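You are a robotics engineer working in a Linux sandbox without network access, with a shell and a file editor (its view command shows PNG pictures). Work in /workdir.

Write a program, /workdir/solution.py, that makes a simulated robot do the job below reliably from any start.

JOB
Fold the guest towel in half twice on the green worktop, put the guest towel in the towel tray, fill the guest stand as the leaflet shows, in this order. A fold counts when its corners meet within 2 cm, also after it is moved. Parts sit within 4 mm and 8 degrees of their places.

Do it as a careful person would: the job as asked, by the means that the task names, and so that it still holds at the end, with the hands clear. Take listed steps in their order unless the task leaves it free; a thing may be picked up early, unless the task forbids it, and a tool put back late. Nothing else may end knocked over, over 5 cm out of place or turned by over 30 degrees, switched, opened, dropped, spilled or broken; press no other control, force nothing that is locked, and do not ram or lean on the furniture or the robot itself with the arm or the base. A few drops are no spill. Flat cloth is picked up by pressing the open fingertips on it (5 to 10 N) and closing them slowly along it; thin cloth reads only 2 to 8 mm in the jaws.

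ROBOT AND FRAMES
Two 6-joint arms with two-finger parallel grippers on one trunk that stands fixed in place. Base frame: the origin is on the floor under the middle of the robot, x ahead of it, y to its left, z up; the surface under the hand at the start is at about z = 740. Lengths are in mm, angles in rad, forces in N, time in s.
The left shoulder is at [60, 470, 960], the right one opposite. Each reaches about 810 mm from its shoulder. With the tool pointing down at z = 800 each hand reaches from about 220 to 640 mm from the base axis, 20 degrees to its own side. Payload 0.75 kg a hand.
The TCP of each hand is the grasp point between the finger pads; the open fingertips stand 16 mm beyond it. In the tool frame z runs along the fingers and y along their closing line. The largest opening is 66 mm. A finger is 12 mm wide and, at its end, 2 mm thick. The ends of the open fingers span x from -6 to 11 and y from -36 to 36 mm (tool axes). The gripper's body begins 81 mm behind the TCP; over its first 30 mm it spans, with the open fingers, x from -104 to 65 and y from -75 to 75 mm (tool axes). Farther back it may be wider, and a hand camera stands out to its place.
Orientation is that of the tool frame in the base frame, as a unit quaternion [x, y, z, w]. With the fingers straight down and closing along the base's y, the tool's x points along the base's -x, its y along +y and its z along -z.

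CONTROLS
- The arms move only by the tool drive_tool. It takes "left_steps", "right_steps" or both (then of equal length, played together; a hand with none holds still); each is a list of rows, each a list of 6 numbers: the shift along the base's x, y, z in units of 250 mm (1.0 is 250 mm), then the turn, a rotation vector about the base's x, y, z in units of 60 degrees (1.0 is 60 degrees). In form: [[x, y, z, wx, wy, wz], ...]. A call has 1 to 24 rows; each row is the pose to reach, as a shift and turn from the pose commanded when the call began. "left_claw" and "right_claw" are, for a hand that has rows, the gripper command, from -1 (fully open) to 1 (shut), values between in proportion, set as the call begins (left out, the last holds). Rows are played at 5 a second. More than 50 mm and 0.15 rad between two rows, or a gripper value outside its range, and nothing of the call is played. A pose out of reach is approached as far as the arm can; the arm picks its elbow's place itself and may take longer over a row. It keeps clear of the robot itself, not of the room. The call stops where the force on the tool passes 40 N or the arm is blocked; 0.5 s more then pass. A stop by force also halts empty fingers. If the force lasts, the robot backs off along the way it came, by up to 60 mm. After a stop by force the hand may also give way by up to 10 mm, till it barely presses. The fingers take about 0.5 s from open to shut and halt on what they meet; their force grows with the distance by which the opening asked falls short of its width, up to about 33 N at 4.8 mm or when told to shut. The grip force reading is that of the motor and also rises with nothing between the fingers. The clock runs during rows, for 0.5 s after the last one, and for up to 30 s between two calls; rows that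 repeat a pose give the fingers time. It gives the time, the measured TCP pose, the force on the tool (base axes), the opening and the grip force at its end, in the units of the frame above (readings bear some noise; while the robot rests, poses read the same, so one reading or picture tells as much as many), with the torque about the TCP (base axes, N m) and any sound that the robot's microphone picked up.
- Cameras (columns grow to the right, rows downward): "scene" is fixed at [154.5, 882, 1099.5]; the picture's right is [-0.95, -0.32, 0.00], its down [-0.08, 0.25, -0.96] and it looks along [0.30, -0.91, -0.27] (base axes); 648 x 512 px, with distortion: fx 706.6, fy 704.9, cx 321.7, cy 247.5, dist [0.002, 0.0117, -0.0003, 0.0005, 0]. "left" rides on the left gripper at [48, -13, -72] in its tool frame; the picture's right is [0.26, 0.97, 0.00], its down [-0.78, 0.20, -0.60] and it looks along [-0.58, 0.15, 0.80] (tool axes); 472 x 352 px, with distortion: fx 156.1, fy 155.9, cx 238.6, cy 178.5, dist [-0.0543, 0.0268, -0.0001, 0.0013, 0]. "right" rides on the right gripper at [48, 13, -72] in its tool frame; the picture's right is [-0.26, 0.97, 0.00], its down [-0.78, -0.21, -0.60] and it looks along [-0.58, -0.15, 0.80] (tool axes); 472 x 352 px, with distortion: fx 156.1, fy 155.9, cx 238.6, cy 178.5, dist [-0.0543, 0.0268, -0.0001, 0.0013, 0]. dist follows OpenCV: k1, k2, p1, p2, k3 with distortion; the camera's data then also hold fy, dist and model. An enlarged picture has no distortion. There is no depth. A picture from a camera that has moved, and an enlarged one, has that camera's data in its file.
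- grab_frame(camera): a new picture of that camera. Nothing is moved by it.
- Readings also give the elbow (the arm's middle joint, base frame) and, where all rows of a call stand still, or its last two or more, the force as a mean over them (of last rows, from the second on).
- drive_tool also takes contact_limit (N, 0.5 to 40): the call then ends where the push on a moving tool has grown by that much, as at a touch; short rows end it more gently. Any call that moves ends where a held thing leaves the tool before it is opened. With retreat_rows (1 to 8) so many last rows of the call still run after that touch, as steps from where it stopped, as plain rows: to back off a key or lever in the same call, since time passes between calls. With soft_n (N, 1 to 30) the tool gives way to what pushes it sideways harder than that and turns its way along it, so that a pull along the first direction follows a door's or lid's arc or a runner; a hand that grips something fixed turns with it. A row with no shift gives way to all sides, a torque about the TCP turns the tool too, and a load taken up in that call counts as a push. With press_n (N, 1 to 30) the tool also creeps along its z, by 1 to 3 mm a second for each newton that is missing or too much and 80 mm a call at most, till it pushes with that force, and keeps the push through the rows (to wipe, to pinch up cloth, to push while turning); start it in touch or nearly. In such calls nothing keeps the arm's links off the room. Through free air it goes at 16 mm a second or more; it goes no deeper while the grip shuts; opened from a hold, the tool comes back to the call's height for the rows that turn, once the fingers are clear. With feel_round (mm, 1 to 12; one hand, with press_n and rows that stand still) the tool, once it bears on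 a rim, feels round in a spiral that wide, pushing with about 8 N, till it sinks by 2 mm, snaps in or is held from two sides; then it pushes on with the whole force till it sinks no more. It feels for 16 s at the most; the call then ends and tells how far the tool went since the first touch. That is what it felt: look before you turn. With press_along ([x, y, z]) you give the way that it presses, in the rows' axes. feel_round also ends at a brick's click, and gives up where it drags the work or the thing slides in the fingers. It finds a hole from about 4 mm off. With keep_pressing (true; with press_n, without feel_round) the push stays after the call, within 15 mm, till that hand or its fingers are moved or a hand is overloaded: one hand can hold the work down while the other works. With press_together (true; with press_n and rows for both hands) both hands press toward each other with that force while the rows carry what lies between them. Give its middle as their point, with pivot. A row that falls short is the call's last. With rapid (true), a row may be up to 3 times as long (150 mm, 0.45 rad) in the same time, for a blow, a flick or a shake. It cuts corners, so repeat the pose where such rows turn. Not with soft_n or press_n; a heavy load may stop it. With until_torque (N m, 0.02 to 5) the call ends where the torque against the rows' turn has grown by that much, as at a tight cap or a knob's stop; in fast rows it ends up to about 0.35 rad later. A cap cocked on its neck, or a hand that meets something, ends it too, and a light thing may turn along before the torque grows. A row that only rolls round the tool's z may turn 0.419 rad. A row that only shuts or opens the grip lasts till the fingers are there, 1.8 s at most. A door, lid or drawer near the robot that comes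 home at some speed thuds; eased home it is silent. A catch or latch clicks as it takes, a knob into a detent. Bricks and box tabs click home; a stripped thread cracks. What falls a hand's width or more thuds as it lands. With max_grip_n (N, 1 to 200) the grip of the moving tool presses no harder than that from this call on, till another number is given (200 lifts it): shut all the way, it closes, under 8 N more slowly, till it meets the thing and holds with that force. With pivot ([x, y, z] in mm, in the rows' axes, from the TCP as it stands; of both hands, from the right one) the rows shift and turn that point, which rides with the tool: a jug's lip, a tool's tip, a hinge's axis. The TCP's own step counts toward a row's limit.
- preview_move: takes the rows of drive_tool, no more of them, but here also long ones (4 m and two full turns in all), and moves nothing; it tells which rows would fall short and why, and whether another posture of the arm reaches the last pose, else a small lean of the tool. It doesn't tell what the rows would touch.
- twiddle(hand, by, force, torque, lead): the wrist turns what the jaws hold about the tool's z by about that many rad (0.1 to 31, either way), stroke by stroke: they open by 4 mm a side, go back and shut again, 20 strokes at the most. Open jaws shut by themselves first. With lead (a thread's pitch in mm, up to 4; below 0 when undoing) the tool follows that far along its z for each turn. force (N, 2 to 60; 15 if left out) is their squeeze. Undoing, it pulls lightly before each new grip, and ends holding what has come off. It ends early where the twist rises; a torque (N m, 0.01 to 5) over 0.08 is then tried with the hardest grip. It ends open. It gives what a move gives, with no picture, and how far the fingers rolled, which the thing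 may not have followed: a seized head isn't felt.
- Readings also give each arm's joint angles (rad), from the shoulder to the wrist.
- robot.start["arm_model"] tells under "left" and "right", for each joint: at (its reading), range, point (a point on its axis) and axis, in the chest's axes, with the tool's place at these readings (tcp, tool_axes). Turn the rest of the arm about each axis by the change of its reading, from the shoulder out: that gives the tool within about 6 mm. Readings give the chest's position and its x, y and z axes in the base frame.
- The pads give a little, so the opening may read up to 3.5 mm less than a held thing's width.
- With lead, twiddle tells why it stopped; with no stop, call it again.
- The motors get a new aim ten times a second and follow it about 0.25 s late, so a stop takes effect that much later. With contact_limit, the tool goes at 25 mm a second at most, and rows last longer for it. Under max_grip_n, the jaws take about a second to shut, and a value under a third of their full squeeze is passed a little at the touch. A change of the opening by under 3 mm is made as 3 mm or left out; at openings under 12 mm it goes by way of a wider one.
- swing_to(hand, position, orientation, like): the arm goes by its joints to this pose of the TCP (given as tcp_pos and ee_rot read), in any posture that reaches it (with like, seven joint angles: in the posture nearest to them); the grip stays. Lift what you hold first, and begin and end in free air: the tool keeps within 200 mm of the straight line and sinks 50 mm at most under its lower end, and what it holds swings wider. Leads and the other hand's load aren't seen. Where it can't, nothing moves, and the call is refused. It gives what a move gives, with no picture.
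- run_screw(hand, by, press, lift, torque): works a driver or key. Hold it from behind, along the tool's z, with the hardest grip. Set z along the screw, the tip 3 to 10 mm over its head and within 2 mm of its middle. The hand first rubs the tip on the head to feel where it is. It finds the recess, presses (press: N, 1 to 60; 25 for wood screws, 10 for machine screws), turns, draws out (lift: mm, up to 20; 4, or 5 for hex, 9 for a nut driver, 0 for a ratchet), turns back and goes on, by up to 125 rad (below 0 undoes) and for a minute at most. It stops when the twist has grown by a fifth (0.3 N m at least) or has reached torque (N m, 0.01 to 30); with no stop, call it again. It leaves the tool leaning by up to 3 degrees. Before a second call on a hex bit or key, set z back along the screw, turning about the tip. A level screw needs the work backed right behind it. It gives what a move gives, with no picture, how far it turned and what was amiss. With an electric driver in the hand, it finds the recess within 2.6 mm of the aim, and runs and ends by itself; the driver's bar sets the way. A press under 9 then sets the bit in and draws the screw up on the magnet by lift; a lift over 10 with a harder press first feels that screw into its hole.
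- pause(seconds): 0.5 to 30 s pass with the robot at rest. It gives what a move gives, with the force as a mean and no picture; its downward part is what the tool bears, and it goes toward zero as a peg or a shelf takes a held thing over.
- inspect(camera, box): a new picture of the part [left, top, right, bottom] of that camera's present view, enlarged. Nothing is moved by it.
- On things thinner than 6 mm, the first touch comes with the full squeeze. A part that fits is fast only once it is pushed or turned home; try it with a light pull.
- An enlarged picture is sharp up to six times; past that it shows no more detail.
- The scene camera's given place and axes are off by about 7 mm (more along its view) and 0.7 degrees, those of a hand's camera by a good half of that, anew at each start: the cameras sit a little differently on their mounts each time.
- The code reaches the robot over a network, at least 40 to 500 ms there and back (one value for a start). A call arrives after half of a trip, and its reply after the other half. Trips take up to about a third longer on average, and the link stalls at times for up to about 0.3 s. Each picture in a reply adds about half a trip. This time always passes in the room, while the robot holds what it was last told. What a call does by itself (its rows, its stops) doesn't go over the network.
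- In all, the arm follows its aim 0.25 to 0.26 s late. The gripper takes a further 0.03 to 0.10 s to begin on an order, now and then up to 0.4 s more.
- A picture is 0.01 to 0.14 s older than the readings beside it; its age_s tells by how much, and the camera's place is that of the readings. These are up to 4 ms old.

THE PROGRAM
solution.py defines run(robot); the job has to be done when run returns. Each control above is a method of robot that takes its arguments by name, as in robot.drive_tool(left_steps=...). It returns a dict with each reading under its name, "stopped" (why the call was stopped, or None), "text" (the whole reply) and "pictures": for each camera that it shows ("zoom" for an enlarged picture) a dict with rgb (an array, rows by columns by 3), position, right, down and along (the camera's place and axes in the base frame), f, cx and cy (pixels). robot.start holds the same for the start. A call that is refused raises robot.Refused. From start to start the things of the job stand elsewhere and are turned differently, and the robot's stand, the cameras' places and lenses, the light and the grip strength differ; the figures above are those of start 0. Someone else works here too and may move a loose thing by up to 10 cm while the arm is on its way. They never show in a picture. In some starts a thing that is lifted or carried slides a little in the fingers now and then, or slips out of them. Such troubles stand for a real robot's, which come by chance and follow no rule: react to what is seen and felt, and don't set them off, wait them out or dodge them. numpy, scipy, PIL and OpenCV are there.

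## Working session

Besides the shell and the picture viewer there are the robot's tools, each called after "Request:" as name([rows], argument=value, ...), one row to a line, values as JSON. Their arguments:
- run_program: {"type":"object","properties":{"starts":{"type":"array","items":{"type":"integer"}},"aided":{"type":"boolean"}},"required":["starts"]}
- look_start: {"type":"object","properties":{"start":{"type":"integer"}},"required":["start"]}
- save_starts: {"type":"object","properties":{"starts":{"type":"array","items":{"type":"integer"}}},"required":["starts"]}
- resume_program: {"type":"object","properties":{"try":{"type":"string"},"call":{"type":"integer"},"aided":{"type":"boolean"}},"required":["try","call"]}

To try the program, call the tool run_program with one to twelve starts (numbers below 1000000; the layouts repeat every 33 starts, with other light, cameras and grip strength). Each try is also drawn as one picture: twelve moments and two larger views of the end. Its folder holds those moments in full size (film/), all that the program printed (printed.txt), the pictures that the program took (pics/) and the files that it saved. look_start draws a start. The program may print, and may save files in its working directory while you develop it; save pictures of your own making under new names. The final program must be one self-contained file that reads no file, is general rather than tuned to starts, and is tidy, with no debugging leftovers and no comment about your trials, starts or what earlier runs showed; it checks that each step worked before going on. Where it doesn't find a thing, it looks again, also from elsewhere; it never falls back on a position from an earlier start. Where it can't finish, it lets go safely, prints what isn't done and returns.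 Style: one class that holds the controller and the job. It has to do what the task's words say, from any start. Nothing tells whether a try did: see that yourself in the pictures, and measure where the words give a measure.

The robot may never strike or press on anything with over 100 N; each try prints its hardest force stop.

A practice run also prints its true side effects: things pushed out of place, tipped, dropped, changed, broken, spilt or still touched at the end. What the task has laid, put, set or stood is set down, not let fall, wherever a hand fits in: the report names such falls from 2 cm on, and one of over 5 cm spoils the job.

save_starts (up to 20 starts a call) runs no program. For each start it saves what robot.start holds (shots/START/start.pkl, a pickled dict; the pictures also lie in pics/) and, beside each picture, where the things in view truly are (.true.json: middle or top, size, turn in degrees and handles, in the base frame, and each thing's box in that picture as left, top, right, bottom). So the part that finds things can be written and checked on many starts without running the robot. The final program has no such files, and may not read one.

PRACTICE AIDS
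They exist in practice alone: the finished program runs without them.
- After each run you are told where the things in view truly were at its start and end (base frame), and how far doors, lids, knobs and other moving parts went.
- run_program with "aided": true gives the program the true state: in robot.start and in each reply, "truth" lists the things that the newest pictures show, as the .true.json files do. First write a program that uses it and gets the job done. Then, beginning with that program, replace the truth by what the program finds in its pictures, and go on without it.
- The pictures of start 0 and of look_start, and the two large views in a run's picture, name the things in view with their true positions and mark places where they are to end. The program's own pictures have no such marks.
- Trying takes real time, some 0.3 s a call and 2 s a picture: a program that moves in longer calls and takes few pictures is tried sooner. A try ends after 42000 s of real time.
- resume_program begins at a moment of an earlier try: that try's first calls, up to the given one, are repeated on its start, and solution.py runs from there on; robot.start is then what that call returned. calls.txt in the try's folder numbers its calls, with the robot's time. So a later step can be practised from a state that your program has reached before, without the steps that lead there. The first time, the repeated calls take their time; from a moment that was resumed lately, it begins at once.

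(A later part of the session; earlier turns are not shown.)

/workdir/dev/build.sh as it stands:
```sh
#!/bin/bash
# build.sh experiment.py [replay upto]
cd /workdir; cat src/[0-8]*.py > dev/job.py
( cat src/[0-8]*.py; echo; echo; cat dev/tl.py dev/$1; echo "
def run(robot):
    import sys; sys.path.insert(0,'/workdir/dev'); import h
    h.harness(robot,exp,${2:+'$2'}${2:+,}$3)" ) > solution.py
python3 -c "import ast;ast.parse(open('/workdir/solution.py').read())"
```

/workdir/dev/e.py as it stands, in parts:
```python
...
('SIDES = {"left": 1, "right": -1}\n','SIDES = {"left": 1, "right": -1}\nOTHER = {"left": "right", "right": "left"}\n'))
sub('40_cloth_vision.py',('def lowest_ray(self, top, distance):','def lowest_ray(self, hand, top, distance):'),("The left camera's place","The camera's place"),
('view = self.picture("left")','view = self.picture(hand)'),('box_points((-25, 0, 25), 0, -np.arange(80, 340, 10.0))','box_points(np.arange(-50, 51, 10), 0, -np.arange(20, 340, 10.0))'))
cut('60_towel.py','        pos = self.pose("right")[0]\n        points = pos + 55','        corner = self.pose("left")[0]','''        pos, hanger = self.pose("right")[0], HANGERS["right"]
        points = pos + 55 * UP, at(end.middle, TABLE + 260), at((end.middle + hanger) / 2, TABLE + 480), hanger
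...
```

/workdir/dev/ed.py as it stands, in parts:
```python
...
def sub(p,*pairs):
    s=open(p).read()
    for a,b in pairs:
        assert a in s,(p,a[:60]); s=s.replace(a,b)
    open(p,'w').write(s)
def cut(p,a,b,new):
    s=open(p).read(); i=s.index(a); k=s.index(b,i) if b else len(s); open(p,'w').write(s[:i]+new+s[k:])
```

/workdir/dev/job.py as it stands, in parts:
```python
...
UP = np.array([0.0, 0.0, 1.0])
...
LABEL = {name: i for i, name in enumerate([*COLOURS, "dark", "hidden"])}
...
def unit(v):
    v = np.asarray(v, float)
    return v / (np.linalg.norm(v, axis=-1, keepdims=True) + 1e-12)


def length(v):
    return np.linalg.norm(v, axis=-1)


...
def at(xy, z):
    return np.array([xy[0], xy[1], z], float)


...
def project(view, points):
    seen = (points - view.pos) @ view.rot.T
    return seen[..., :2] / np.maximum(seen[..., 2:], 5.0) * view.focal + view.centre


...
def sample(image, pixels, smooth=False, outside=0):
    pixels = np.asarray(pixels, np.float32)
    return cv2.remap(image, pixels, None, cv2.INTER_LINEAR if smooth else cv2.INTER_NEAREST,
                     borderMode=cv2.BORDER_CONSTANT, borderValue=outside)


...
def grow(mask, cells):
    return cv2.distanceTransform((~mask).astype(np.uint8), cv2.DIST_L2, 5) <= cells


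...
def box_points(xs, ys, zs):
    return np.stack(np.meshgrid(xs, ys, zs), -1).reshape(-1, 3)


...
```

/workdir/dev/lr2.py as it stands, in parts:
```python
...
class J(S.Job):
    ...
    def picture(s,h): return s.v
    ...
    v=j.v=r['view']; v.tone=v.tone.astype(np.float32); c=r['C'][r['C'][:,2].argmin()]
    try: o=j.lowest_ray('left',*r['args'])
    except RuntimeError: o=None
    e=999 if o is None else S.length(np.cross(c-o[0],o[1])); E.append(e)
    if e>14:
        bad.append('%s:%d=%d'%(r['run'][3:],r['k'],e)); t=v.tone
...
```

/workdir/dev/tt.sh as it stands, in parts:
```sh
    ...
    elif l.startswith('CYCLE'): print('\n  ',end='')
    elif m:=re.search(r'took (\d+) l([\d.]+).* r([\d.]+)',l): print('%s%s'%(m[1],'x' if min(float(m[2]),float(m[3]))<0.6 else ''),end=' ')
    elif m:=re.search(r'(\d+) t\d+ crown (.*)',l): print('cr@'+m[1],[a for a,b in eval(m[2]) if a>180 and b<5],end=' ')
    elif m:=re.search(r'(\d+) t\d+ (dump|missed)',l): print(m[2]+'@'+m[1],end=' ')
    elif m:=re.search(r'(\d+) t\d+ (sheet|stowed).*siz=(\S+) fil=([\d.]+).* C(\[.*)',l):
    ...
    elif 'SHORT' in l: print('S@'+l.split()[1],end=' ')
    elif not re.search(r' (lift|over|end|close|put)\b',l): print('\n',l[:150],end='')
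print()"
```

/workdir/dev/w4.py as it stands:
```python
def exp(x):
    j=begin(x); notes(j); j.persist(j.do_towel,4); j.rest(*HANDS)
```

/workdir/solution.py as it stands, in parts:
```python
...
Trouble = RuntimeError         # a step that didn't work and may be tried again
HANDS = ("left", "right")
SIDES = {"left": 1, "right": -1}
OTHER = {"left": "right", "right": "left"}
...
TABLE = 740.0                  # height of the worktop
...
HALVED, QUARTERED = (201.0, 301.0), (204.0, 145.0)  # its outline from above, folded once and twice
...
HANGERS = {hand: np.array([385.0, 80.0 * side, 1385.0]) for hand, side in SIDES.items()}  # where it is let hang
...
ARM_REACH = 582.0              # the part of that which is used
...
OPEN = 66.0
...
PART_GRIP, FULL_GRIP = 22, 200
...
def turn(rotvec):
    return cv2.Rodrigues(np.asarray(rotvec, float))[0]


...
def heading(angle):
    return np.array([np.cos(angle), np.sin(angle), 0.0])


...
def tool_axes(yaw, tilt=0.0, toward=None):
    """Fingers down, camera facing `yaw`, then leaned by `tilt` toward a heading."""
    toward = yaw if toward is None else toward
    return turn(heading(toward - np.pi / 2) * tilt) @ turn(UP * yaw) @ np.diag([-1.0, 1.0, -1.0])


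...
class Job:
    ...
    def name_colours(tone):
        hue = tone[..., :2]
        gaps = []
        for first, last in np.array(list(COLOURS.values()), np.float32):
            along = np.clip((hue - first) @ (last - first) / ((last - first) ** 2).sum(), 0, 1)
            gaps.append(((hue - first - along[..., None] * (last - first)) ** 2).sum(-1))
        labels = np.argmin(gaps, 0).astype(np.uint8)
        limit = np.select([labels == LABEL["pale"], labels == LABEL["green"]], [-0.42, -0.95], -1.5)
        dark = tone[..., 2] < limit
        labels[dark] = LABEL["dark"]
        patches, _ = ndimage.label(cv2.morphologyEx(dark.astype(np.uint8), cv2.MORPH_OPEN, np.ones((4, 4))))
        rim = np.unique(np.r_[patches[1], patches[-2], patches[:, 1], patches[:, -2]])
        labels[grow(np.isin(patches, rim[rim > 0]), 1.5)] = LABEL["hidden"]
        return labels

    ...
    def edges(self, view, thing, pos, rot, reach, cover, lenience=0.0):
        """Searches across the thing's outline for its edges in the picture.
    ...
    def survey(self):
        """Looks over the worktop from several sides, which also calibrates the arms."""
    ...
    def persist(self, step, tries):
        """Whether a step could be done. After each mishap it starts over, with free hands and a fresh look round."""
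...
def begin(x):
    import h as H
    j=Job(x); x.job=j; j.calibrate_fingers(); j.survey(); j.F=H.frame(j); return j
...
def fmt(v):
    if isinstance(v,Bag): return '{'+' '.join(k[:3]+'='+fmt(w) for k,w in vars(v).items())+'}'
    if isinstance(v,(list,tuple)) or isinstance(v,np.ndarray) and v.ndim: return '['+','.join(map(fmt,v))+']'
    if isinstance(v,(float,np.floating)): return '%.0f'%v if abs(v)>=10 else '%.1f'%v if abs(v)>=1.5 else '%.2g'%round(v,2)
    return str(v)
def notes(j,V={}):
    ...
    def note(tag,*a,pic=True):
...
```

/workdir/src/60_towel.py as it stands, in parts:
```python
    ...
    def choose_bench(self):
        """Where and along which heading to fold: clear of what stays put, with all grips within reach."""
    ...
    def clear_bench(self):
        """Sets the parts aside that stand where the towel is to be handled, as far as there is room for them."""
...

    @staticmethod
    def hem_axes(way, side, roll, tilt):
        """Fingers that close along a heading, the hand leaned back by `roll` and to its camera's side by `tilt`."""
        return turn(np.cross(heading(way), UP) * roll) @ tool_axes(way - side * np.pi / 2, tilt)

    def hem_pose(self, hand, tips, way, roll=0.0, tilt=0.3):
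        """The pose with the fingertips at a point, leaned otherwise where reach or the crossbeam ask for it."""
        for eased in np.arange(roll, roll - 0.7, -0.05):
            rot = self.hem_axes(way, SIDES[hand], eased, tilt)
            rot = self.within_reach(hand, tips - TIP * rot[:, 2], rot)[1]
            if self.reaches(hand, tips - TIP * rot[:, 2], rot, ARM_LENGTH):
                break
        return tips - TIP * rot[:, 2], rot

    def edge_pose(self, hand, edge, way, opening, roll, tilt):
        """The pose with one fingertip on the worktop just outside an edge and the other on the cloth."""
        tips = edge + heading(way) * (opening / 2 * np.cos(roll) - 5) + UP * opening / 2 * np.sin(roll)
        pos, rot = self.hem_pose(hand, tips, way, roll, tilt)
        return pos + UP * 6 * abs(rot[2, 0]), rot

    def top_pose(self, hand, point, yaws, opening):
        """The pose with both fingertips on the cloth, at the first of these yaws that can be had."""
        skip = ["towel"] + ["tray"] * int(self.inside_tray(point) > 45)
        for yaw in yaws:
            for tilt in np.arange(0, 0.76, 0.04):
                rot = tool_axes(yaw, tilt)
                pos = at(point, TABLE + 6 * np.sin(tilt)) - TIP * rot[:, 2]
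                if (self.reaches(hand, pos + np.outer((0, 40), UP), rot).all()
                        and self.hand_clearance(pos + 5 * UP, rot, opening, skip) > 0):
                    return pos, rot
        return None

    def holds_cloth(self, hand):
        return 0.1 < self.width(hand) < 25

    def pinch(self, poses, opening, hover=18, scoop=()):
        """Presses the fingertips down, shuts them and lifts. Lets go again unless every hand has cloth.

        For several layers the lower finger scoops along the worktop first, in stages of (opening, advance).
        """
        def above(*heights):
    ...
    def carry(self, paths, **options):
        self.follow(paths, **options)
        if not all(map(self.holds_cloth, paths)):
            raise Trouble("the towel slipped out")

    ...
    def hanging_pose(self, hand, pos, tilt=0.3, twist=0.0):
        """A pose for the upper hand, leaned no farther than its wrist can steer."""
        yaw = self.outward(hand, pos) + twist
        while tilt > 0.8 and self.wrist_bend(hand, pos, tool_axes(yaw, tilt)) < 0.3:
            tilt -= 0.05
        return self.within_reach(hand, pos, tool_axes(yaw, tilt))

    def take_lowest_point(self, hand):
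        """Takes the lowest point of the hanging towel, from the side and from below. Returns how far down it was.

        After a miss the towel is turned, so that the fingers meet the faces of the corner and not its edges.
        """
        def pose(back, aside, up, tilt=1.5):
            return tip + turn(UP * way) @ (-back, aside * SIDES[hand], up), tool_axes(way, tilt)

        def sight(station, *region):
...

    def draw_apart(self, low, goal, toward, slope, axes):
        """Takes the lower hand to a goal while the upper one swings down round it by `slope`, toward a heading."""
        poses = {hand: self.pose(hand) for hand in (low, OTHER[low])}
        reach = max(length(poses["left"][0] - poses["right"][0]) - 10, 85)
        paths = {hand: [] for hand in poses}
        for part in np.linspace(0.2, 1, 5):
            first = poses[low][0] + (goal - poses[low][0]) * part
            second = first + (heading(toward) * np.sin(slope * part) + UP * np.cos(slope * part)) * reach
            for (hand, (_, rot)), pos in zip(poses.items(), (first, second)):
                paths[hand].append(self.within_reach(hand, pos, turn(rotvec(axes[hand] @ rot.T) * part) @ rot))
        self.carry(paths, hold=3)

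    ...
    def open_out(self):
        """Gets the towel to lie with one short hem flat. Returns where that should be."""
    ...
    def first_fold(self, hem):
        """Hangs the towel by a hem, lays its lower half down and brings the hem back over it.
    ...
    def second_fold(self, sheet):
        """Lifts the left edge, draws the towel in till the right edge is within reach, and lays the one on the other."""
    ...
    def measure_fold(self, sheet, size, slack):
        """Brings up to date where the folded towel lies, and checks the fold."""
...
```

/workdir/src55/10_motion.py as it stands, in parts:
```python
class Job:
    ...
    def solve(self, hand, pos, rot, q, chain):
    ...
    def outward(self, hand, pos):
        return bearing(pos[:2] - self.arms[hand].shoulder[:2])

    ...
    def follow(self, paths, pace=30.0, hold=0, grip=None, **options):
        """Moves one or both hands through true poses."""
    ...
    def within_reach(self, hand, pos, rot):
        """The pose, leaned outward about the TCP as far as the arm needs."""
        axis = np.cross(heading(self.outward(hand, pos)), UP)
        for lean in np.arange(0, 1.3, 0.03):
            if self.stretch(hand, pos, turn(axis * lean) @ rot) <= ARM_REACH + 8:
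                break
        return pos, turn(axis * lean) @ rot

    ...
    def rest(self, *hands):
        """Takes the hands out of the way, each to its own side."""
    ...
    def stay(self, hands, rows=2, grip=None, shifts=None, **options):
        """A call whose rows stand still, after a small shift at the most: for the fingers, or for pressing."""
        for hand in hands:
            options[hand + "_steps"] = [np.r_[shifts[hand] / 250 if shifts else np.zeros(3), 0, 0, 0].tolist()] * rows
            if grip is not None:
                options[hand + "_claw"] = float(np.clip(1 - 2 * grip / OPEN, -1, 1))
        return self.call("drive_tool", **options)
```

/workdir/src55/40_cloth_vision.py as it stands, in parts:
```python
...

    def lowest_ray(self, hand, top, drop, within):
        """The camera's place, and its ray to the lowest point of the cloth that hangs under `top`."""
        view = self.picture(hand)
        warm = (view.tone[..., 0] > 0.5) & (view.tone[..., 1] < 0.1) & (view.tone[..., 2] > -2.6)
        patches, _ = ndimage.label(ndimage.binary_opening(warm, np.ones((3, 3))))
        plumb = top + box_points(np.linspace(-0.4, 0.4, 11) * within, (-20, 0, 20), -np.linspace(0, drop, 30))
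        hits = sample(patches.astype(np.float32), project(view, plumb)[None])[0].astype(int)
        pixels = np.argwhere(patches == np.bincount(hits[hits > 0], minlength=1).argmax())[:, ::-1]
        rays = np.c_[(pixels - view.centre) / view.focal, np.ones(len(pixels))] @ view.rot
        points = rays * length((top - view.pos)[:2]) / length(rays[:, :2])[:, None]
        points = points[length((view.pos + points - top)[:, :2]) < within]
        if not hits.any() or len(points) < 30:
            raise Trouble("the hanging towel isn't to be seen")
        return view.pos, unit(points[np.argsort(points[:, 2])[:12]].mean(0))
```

View /workdir/view/a.png

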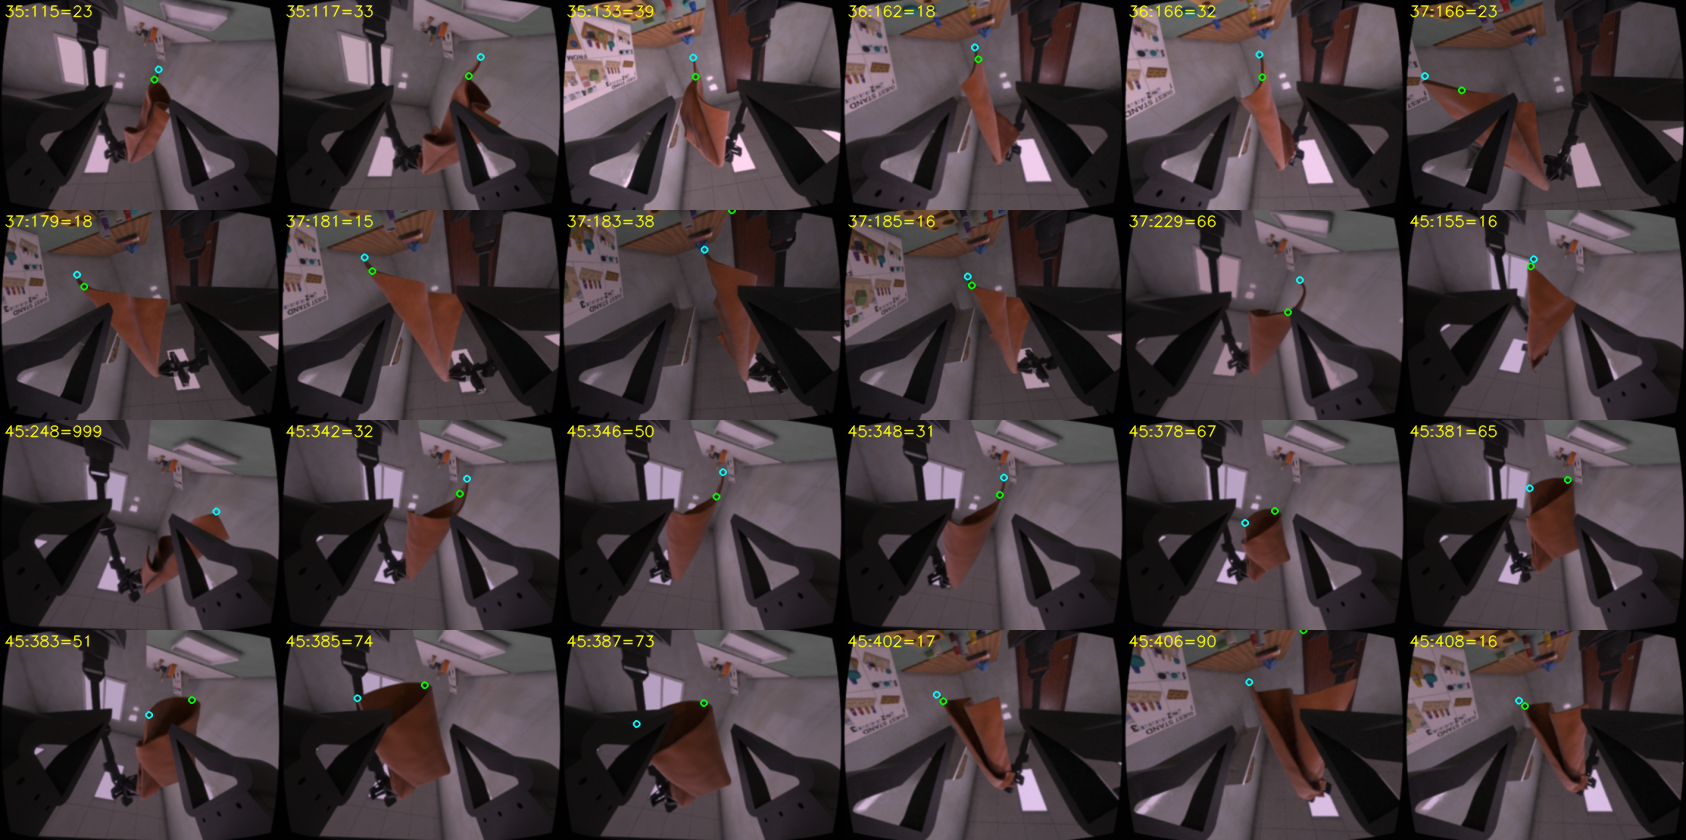

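```bash
cd /workdir/dev; python3 - <<'E'
from ed import *
cut('40_cloth_vision.py','    def lowest_ray(',None,'''    def lowest_ray(self, hand, top, drop, within):
        """The camera's place, and its ray to the lowest point of the cloth that hangs under `top`, or None."""
        view = self.picture(hand)
        red, blue, light = view.tone.transpose(2, 0, 1)
        woodwork = ndimage.binary_opening((red > 0.4) & (blue > -0.45 * red) & (light < -0.85), np.ones((7, 7)))
        warm = (red > 0.36) & (blue < 0.1) & (light > -2.6) & ~grow(woodwork, 6)
        solid_cloth = ndimage.binary_opening(warm & (red > 0.5), np.ones((5, 5)))
        fingers = view.labels == LABEL["hidden"]
        patches, _ = ndimage.label(warm & ~fingers | fingers & grow(solid_cloth, 20))
        plumb = top + box_points(np.linspace(-0.6, 0.6, 15) * within, (-20, 0, 20), -np.linspace(0, drop, 30))
        hits = sample(patches.astype(np.float32), project(view, plumb)[None])[0].astype(int)
        pixels = np.argwhere(warm & ~fingers & (patches == np.bincount(hits[hits > 0], minlength=1).argmax()))[:, ::-1]
        rays = np.c_[(pixels - view.centre) / view.focal, np.ones(len(pixels))] @ view.rot
        points = rays * length((top - view.pos)[:2]) / length(rays[:, :2])[:, None]
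        points = points[length((view.pos + points - top)[:, :2]) < within]
        if not hits.any() or len(points) < 30:
            return None
        ray = unit(points[np.argsort(points[:, 2])[:12]].mean(0))
        return (view.pos, ray) if ray[2] > -0.25 else None
''')
E
./build.sh w4.py; sed -i 's/if e>14:/if e>17 and r["holder"][2]-c[2]>345:/; /^for r in R:$/{x;s/^/x/;/xx/{x;Q};x}' lr2.py; python3 lr2.py; grep -n "def picture" -A22 ../src/20_vision.py | cut -c1-160; grep -n '"hidden"' ../src/20_vision.py | cut -c1-170
```

```text
283 37 5.6 35:135=999 37:166=23 37:232=999 45:408=149 45:423=68 45:505=64 45:507=50 45:509=58 45:527=131 45:542=152 45:557=64 45:732=38 45:760=62 45:817=42 45:838=60 45:870=80 45:872=76 45:874=81 45:876=78 45:888=27 45:897=73 45:940=999 45:988=64 45:990=80 45:1023=39 45:1026=30 45:1028=32 45:1030=30 45:1032=38 46:133=119 46:139=63 46:227=59 47:128=999 47:511=33 47:515=25 47:517=22 47:558=43
4:    def picture(self, camera, box=None):
5-        if box is None:
6-            return self.develop(camera, self.call("grab_frame", camera=camera)["pictures"][camera])
7-        return self.develop(camera, self.call("inspect", camera=camera, box=[int(v) for v in box])["pictures"]["zoom"])
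8-
9-    def develop(self, camera, picture):
10-        """A picture without distortion, its colours named, with what places its camera."""
11-        focal = np.array([picture["f"], picture.get("fy", picture["f"])])
12-        view = Bag(camera=camera, focal=focal, centre=np.array([picture["cx"], picture["cy"]]), jitter=np.zeros(6),
13-                   told_pos=np.array(picture["position"], float), seen=set(),
14-                   told_rot=turn(rotvec(np.array([picture[axis] for axis in ("right", "down", "along")]))))
15-        rgb = picture["rgb"].astype(np.float32)
16-        if "dist" in picture:
17-            matrix = np.array([[focal[0], 0, view.centre[0]], [0, focal[1], view.centre[1]], [0, 0, 1]])
18-            rgb = cv2.undistort(rgb, matrix, np.array(picture["dist"], float))
19-        light = np.log(cv2.GaussianBlur(rgb, (0, 0), 0.8) + 3)
20-        tone = np.dstack([light[..., 0] - light[..., 1], light[..., 2] - light[..., 1], light.mean(2)])
21-        green = self.worktop_green(view, tone)
22-        view.tone = tone - green
23-        view.labels = self.name_colours(view.tone)
24-        red, mid, blue = np.exp(light - np.r_[green[0], 0, green[1]] - green[2]).astype(np.float32).transpose(2, 0, 1)
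25-        view.mix = np.dstack([red - mid, blue - mid, (red + mid + blue) / 3])
26-        view.lever = np.zeros((6, len(self.estimate)))
71:        labels[grow(np.isin(patches, rim[rim > 0]), 1.5)] = LABEL["hidden"]
80:        return sample(view.labels, np.clip(pixels, -9, 9000), outside=LABEL["hidden"])
88:            rows, columns = np.nonzero(grow(view.labels == LABEL["hidden"], 3) & (view.tone[..., 2] < -0.75))
132:        return min(own / 0.2, alike / 0.65) >= (labels != LABEL["hidden"]).sum() - 20
138:            for names, value in zip((thing.trim + thing.blends + thing.load, thing.colours, ["green"], ["hidden"]), values[1:]):
153:            window = sample(above, (np.indices(size + 2 * slack).T + low - slack)[..., ::-1], outside=LABEL["hidden"]).T
214:        mix, labels = sample(view.mix, lines, True), sample(view.labels, lines, outside=LABEL["hidden"])
215:        blocked = labels == LABEL["hidden"]
357:            inner.labels = np.where(view.labels == LABEL["hidden"], LABEL["dark"], view.labels).astype(np.uint8)
381:        view.labels[grow(paint(view.labels.shape, outline), 2)] = LABEL["hidden"]
```

View /workdir/view/a.png

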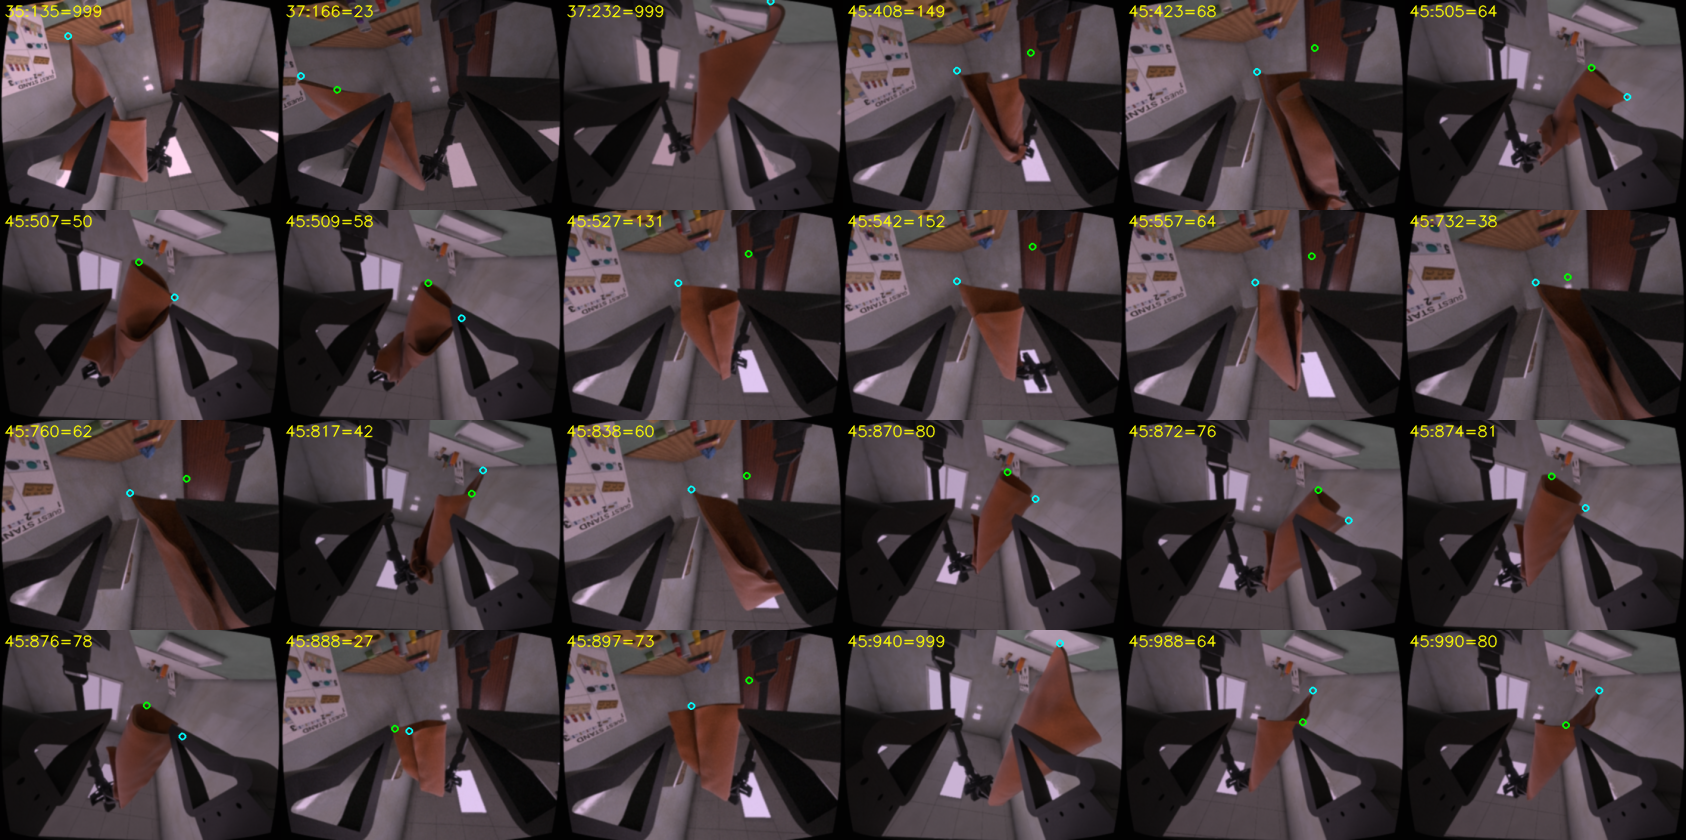

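```bash
cd /workdir/dev; python3 - <<'E'
from ed import *
cut('40_cloth_vision.py','    def lowest_ray(',None,'''    def lowest_ray(self, hand, near, within):
        """The camera's place, and its ray to the lowest point of the cloth that hangs near a plumb line, or None.

        Woodwork of a like colour is told from the cloth by its going on down, far below the camera.
        """
        view = self.picture(hand)
        ahead = at(near - view.pos, 0)
        slopes, sides = np.arange(-0.32, 1.7, 0.005), np.arange(-1, 1, 0.005)
        sides = sides[np.abs(sides) * length(ahead) < within + 50]
        rays = unit(ahead) + sides[:, None] * np.cross(UP, unit(ahead)) + slopes[:, None, None] * UP
        pixels = project(view, view.pos + 100 * rays)
        red, blue, light = sample(view.tone.astype(np.float32), pixels, True).transpose(2, 0, 1)
        hidden = sample(view.labels, pixels, outside=LABEL["hidden"]) == LABEL["hidden"]
        warm = (red > 0.36) & (blue < 0.1) & (light > -2.6)
        rooted = np.logical_and.accumulate(grow(warm | hidden, 2))
        warm &= ~hidden & ~grow(rooted & ((rooted & warm)[slopes < -0.05].sum(0) > 5), 5)
        cloth = ndimage.binary_opening(warm & (red > 0.5), np.ones((7, 7)))
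        patches, _ = ndimage.label(warm | hidden & grow(cloth, 30))
        main = patches == np.bincount(patches[cloth & (slopes > 0.15)[:, None]], minlength=1).argmax()
        cloth = ndimage.binary_propagation(cloth & main, mask=warm) & (np.abs(sides) * length(ahead) < within)
        return (view.pos, unit(rays[cloth][:16].mean(0))) if cloth.sum() > 60 else None
''')
E
./build.sh w4.py; sed -i "s/j.lowest_ray('left',\*r\['args'\])/j.lowest_ray('left',r['args'][0],max(r['args'][2],80))/" lr2.py; python3 lr2.py
```

```text
283 25 5.9 35:135=21 37:229=63 37:232=38 45:505=65 45:507=51 45:509=58 45:870=82 45:872=76 45:874=81 45:876=79 45:888=26 45:897=27 45:1023=46 45:1026=38 45:1028=40 45:1030=36 45:1032=40 47:128=65 47:130=93 47:134=74 47:293=61 47:313=97 47:341=81 47:367=100 47:580=103
```

View /workdir/view/a.png

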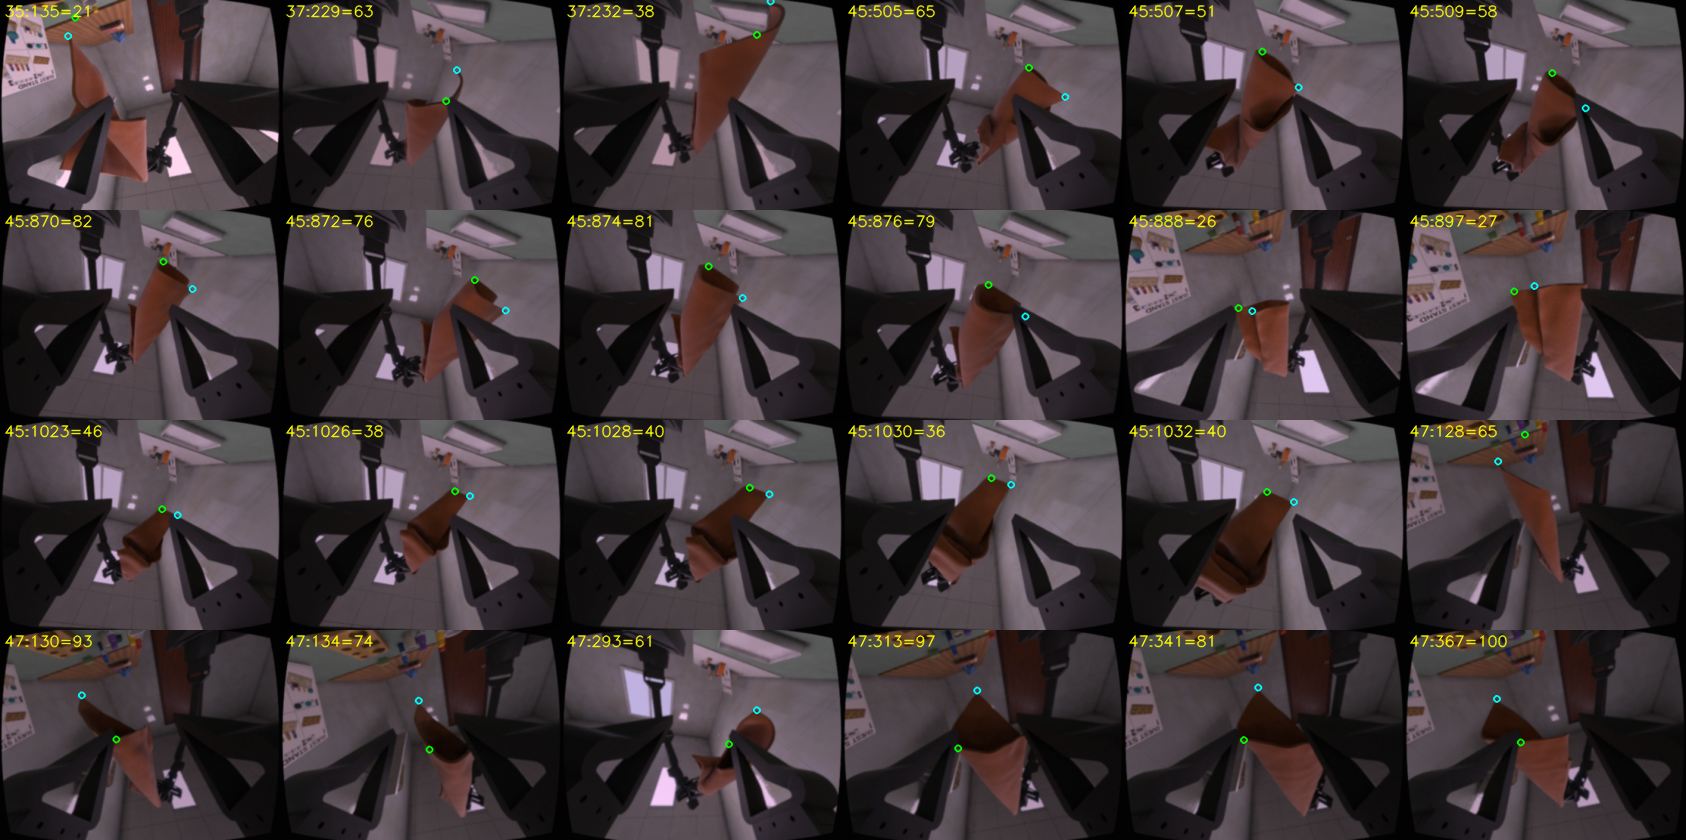

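```bash
cd /workdir/dev; python3 - <<'E'
from ed import *
sub('40_cloth_vision.py',
('''        hidden = sample(view.labels, pixels, outside=LABEL["hidden"]) == LABEL["hidden"]
        warm = (red > 0.36) & (blue < 0.1) & (light > -2.6)
''','''        warm = (red > 0.36) & (blue < 0.1) & (light > -2.6)
        hidden = ~warm & (sample(view.labels, pixels, outside=LABEL["hidden"]) == LABEL["hidden"])
'''),
("warm &= ~hidden & ~grow(","warm &= ~grow("),
("np.ones((7, 7)))\n        patches, _ = ndimage.label(warm | hidden","np.ones((4, 4)))\n        patches, _ = ndimage.label(warm | hidden"))
cut('60_towel.py','    def take_lowest_point(','    def draw_apart(','''    @staticmethod
    def side_pose(hand, point, back, aside, up, tilt=1.5):
        """A pose near a point, the fingers level and pointing across, toward the other arm."""
        way = -SIDES[hand] * np.pi / 2
        return point + turn(UP * way) @ (-back, aside * SIDES[hand], up), tool_axes(way, tilt)

    def find_lowest_point(self, hand, twist):
        """Brings the lowest point of the hanging towel to a handy height and sights it from several places, or gives None."""
        def sight(station, near, within):
            self.follow({hand: [self.side_pose(hand, tip, *station)]}, hold=4, grip={hand: OPEN}, max_grip_n=FULL_GRIP)
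            return self.lowest_ray(hand, near, within)

        holder, hanger = OTHER[hand], HANGERS[OTHER[hand]]
        tip = at(hanger, TABLE + 230)
        self.follow({hand: [self.side_pose(hand, tip, 210, 30, 30, 1.5 if twist else 0.8)]}, grip={hand: OPEN}, pace=40)
        if twist:
            self.carry({holder: [self.hanging_pose(holder, self.pose(holder)[0], 1.5, twist)]}, hold=4)
        for _ in range(5):
            seen, top = sight((170, -35, 0), hanger, 140), self.pose(holder)[0]
            if not seen:
                return None
            origin, ray = seen
            point = origin + ray * 230 / length(ray[:2])
            sink = np.clip(point[2] - tip[2], top[2] - hanger[2], 100)
            if abs(sink) < 50:
                break
            self.carry({holder: [self.hanging_pose(holder, top - UP * sink, 1.5 if twist else 1.0, twist)]})
        tip, information = point, 0.15 * np.eye(3) - 0.145 * np.outer(ray, ray)
        pull = information @ tip
        for station in ((110, -85, 25), (80, 0, 25), (55, -5, 10)):
            seen = sight(station, tip, 80)
            if seen:
                across = np.eye(3) - np.outer(seen[1], seen[1])
                information, pull = information + across, pull + across @ seen[0]
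                tip = tip + np.clip(np.linalg.solve(information, pull) - tip, -70, 70)
            self.note("tip", tip, pic=None)  # DEBUG
            if abs(tip[2] - TABLE - 240) > 100 or length((tip - hanger)[:2]) > 150:
                return None
        return tip

    def take_lowest_point(self, hand):
        """Takes the lowest point of the hanging towel, from the side and from below. Returns how far down it was.

        After a miss the towel is turned, so that the fingers meet the faces of the corner and not its edges.
        """
        for attempt, twist in enumerate((0, 0.75, -0.75, 0.3, -0.3)):
            tip = self.find_lowest_point(hand, twist)
            if tip is None:
                self.note("unseen")  # DEBUG
                continue
            stations = (45, 0, -14), (0, 0, -14), (-2 * attempt, 0, 15 + 2 * attempt)
            self.follow({hand: [self.side_pose(hand, tip, *station) for station in stations]}, pace=15, hold=1)
            self.stay([hand], 3, grip=0)
            self.note("took", length(self.pose("left")[0] - self.pose("right")[0]))  # DEBUG
            if not self.holds_cloth(OTHER[hand]):
                raise Trouble("the towel slipped out")
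            if self.holds_cloth(hand):
                return length(self.pose("left")[0] - self.pose("right")[0])
        raise Trouble("the fingers miss the hanging towel")

''')
sub('10_motion.py',
('''        """The pose, leaned outward about the TCP as far as the arm needs."""
        axis = np.cross(heading(self.outward(hand, pos)), UP)
''','''        """The pose, leaned outward about the TCP as far as the arm needs. High up it keeps more in reserve."""
        axis, most = np.cross(heading(self.outward(hand, pos)), UP), ARM_REACH + np.interp(pos[2], (1100, 1300), (8, -15))
'''),("@ rot) <= ARM_REACH + 8:","@ rot) <= most:"))
E
cat > o3.py <<'E'
def exp(x):
    j=begin(x); notes(j)
    def cycle():
        j.bench=j.choose_bench(); j.clear_bench(); print('CYCLE {}',fmt(j.bench))
        pack=j.second_fold(j.first_fold(j.open_out())); j.measure_fold(pack,QUARTERED,(99,99))
    for k in range(3):
        if j.state['clock']>620: break
        if not j.persist(cycle,1): j.persist(j.free_hands,2); j.survey()
        j.rest(*HANDS)
E
./build.sh o3.py; cp ../solution.py sol60.py; python3 lr2.py; sed -i "s/<0.6 else/<0.1 else/; s/a>180 and b<5/a>135 and b<6.8/; s/(lift|over|end|close|put)/(lift|over|end|close|put|diagonal)/; s/(dump|missed)/(dump|missed|unseen)/" tt.sh
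```

```text
283 22 5.8 35:135=21 37:229=63 37:232=38 45:505=65 45:507=51 45:509=58 45:870=82 45:872=76 45:874=81 45:876=79 45:888=26 45:897=27 45:1023=46 45:1026=38 45:1028=40 45:1030=36 45:1032=40 46:139=80 47:128=65 47:134=73 47:447=56 47:580=103
```

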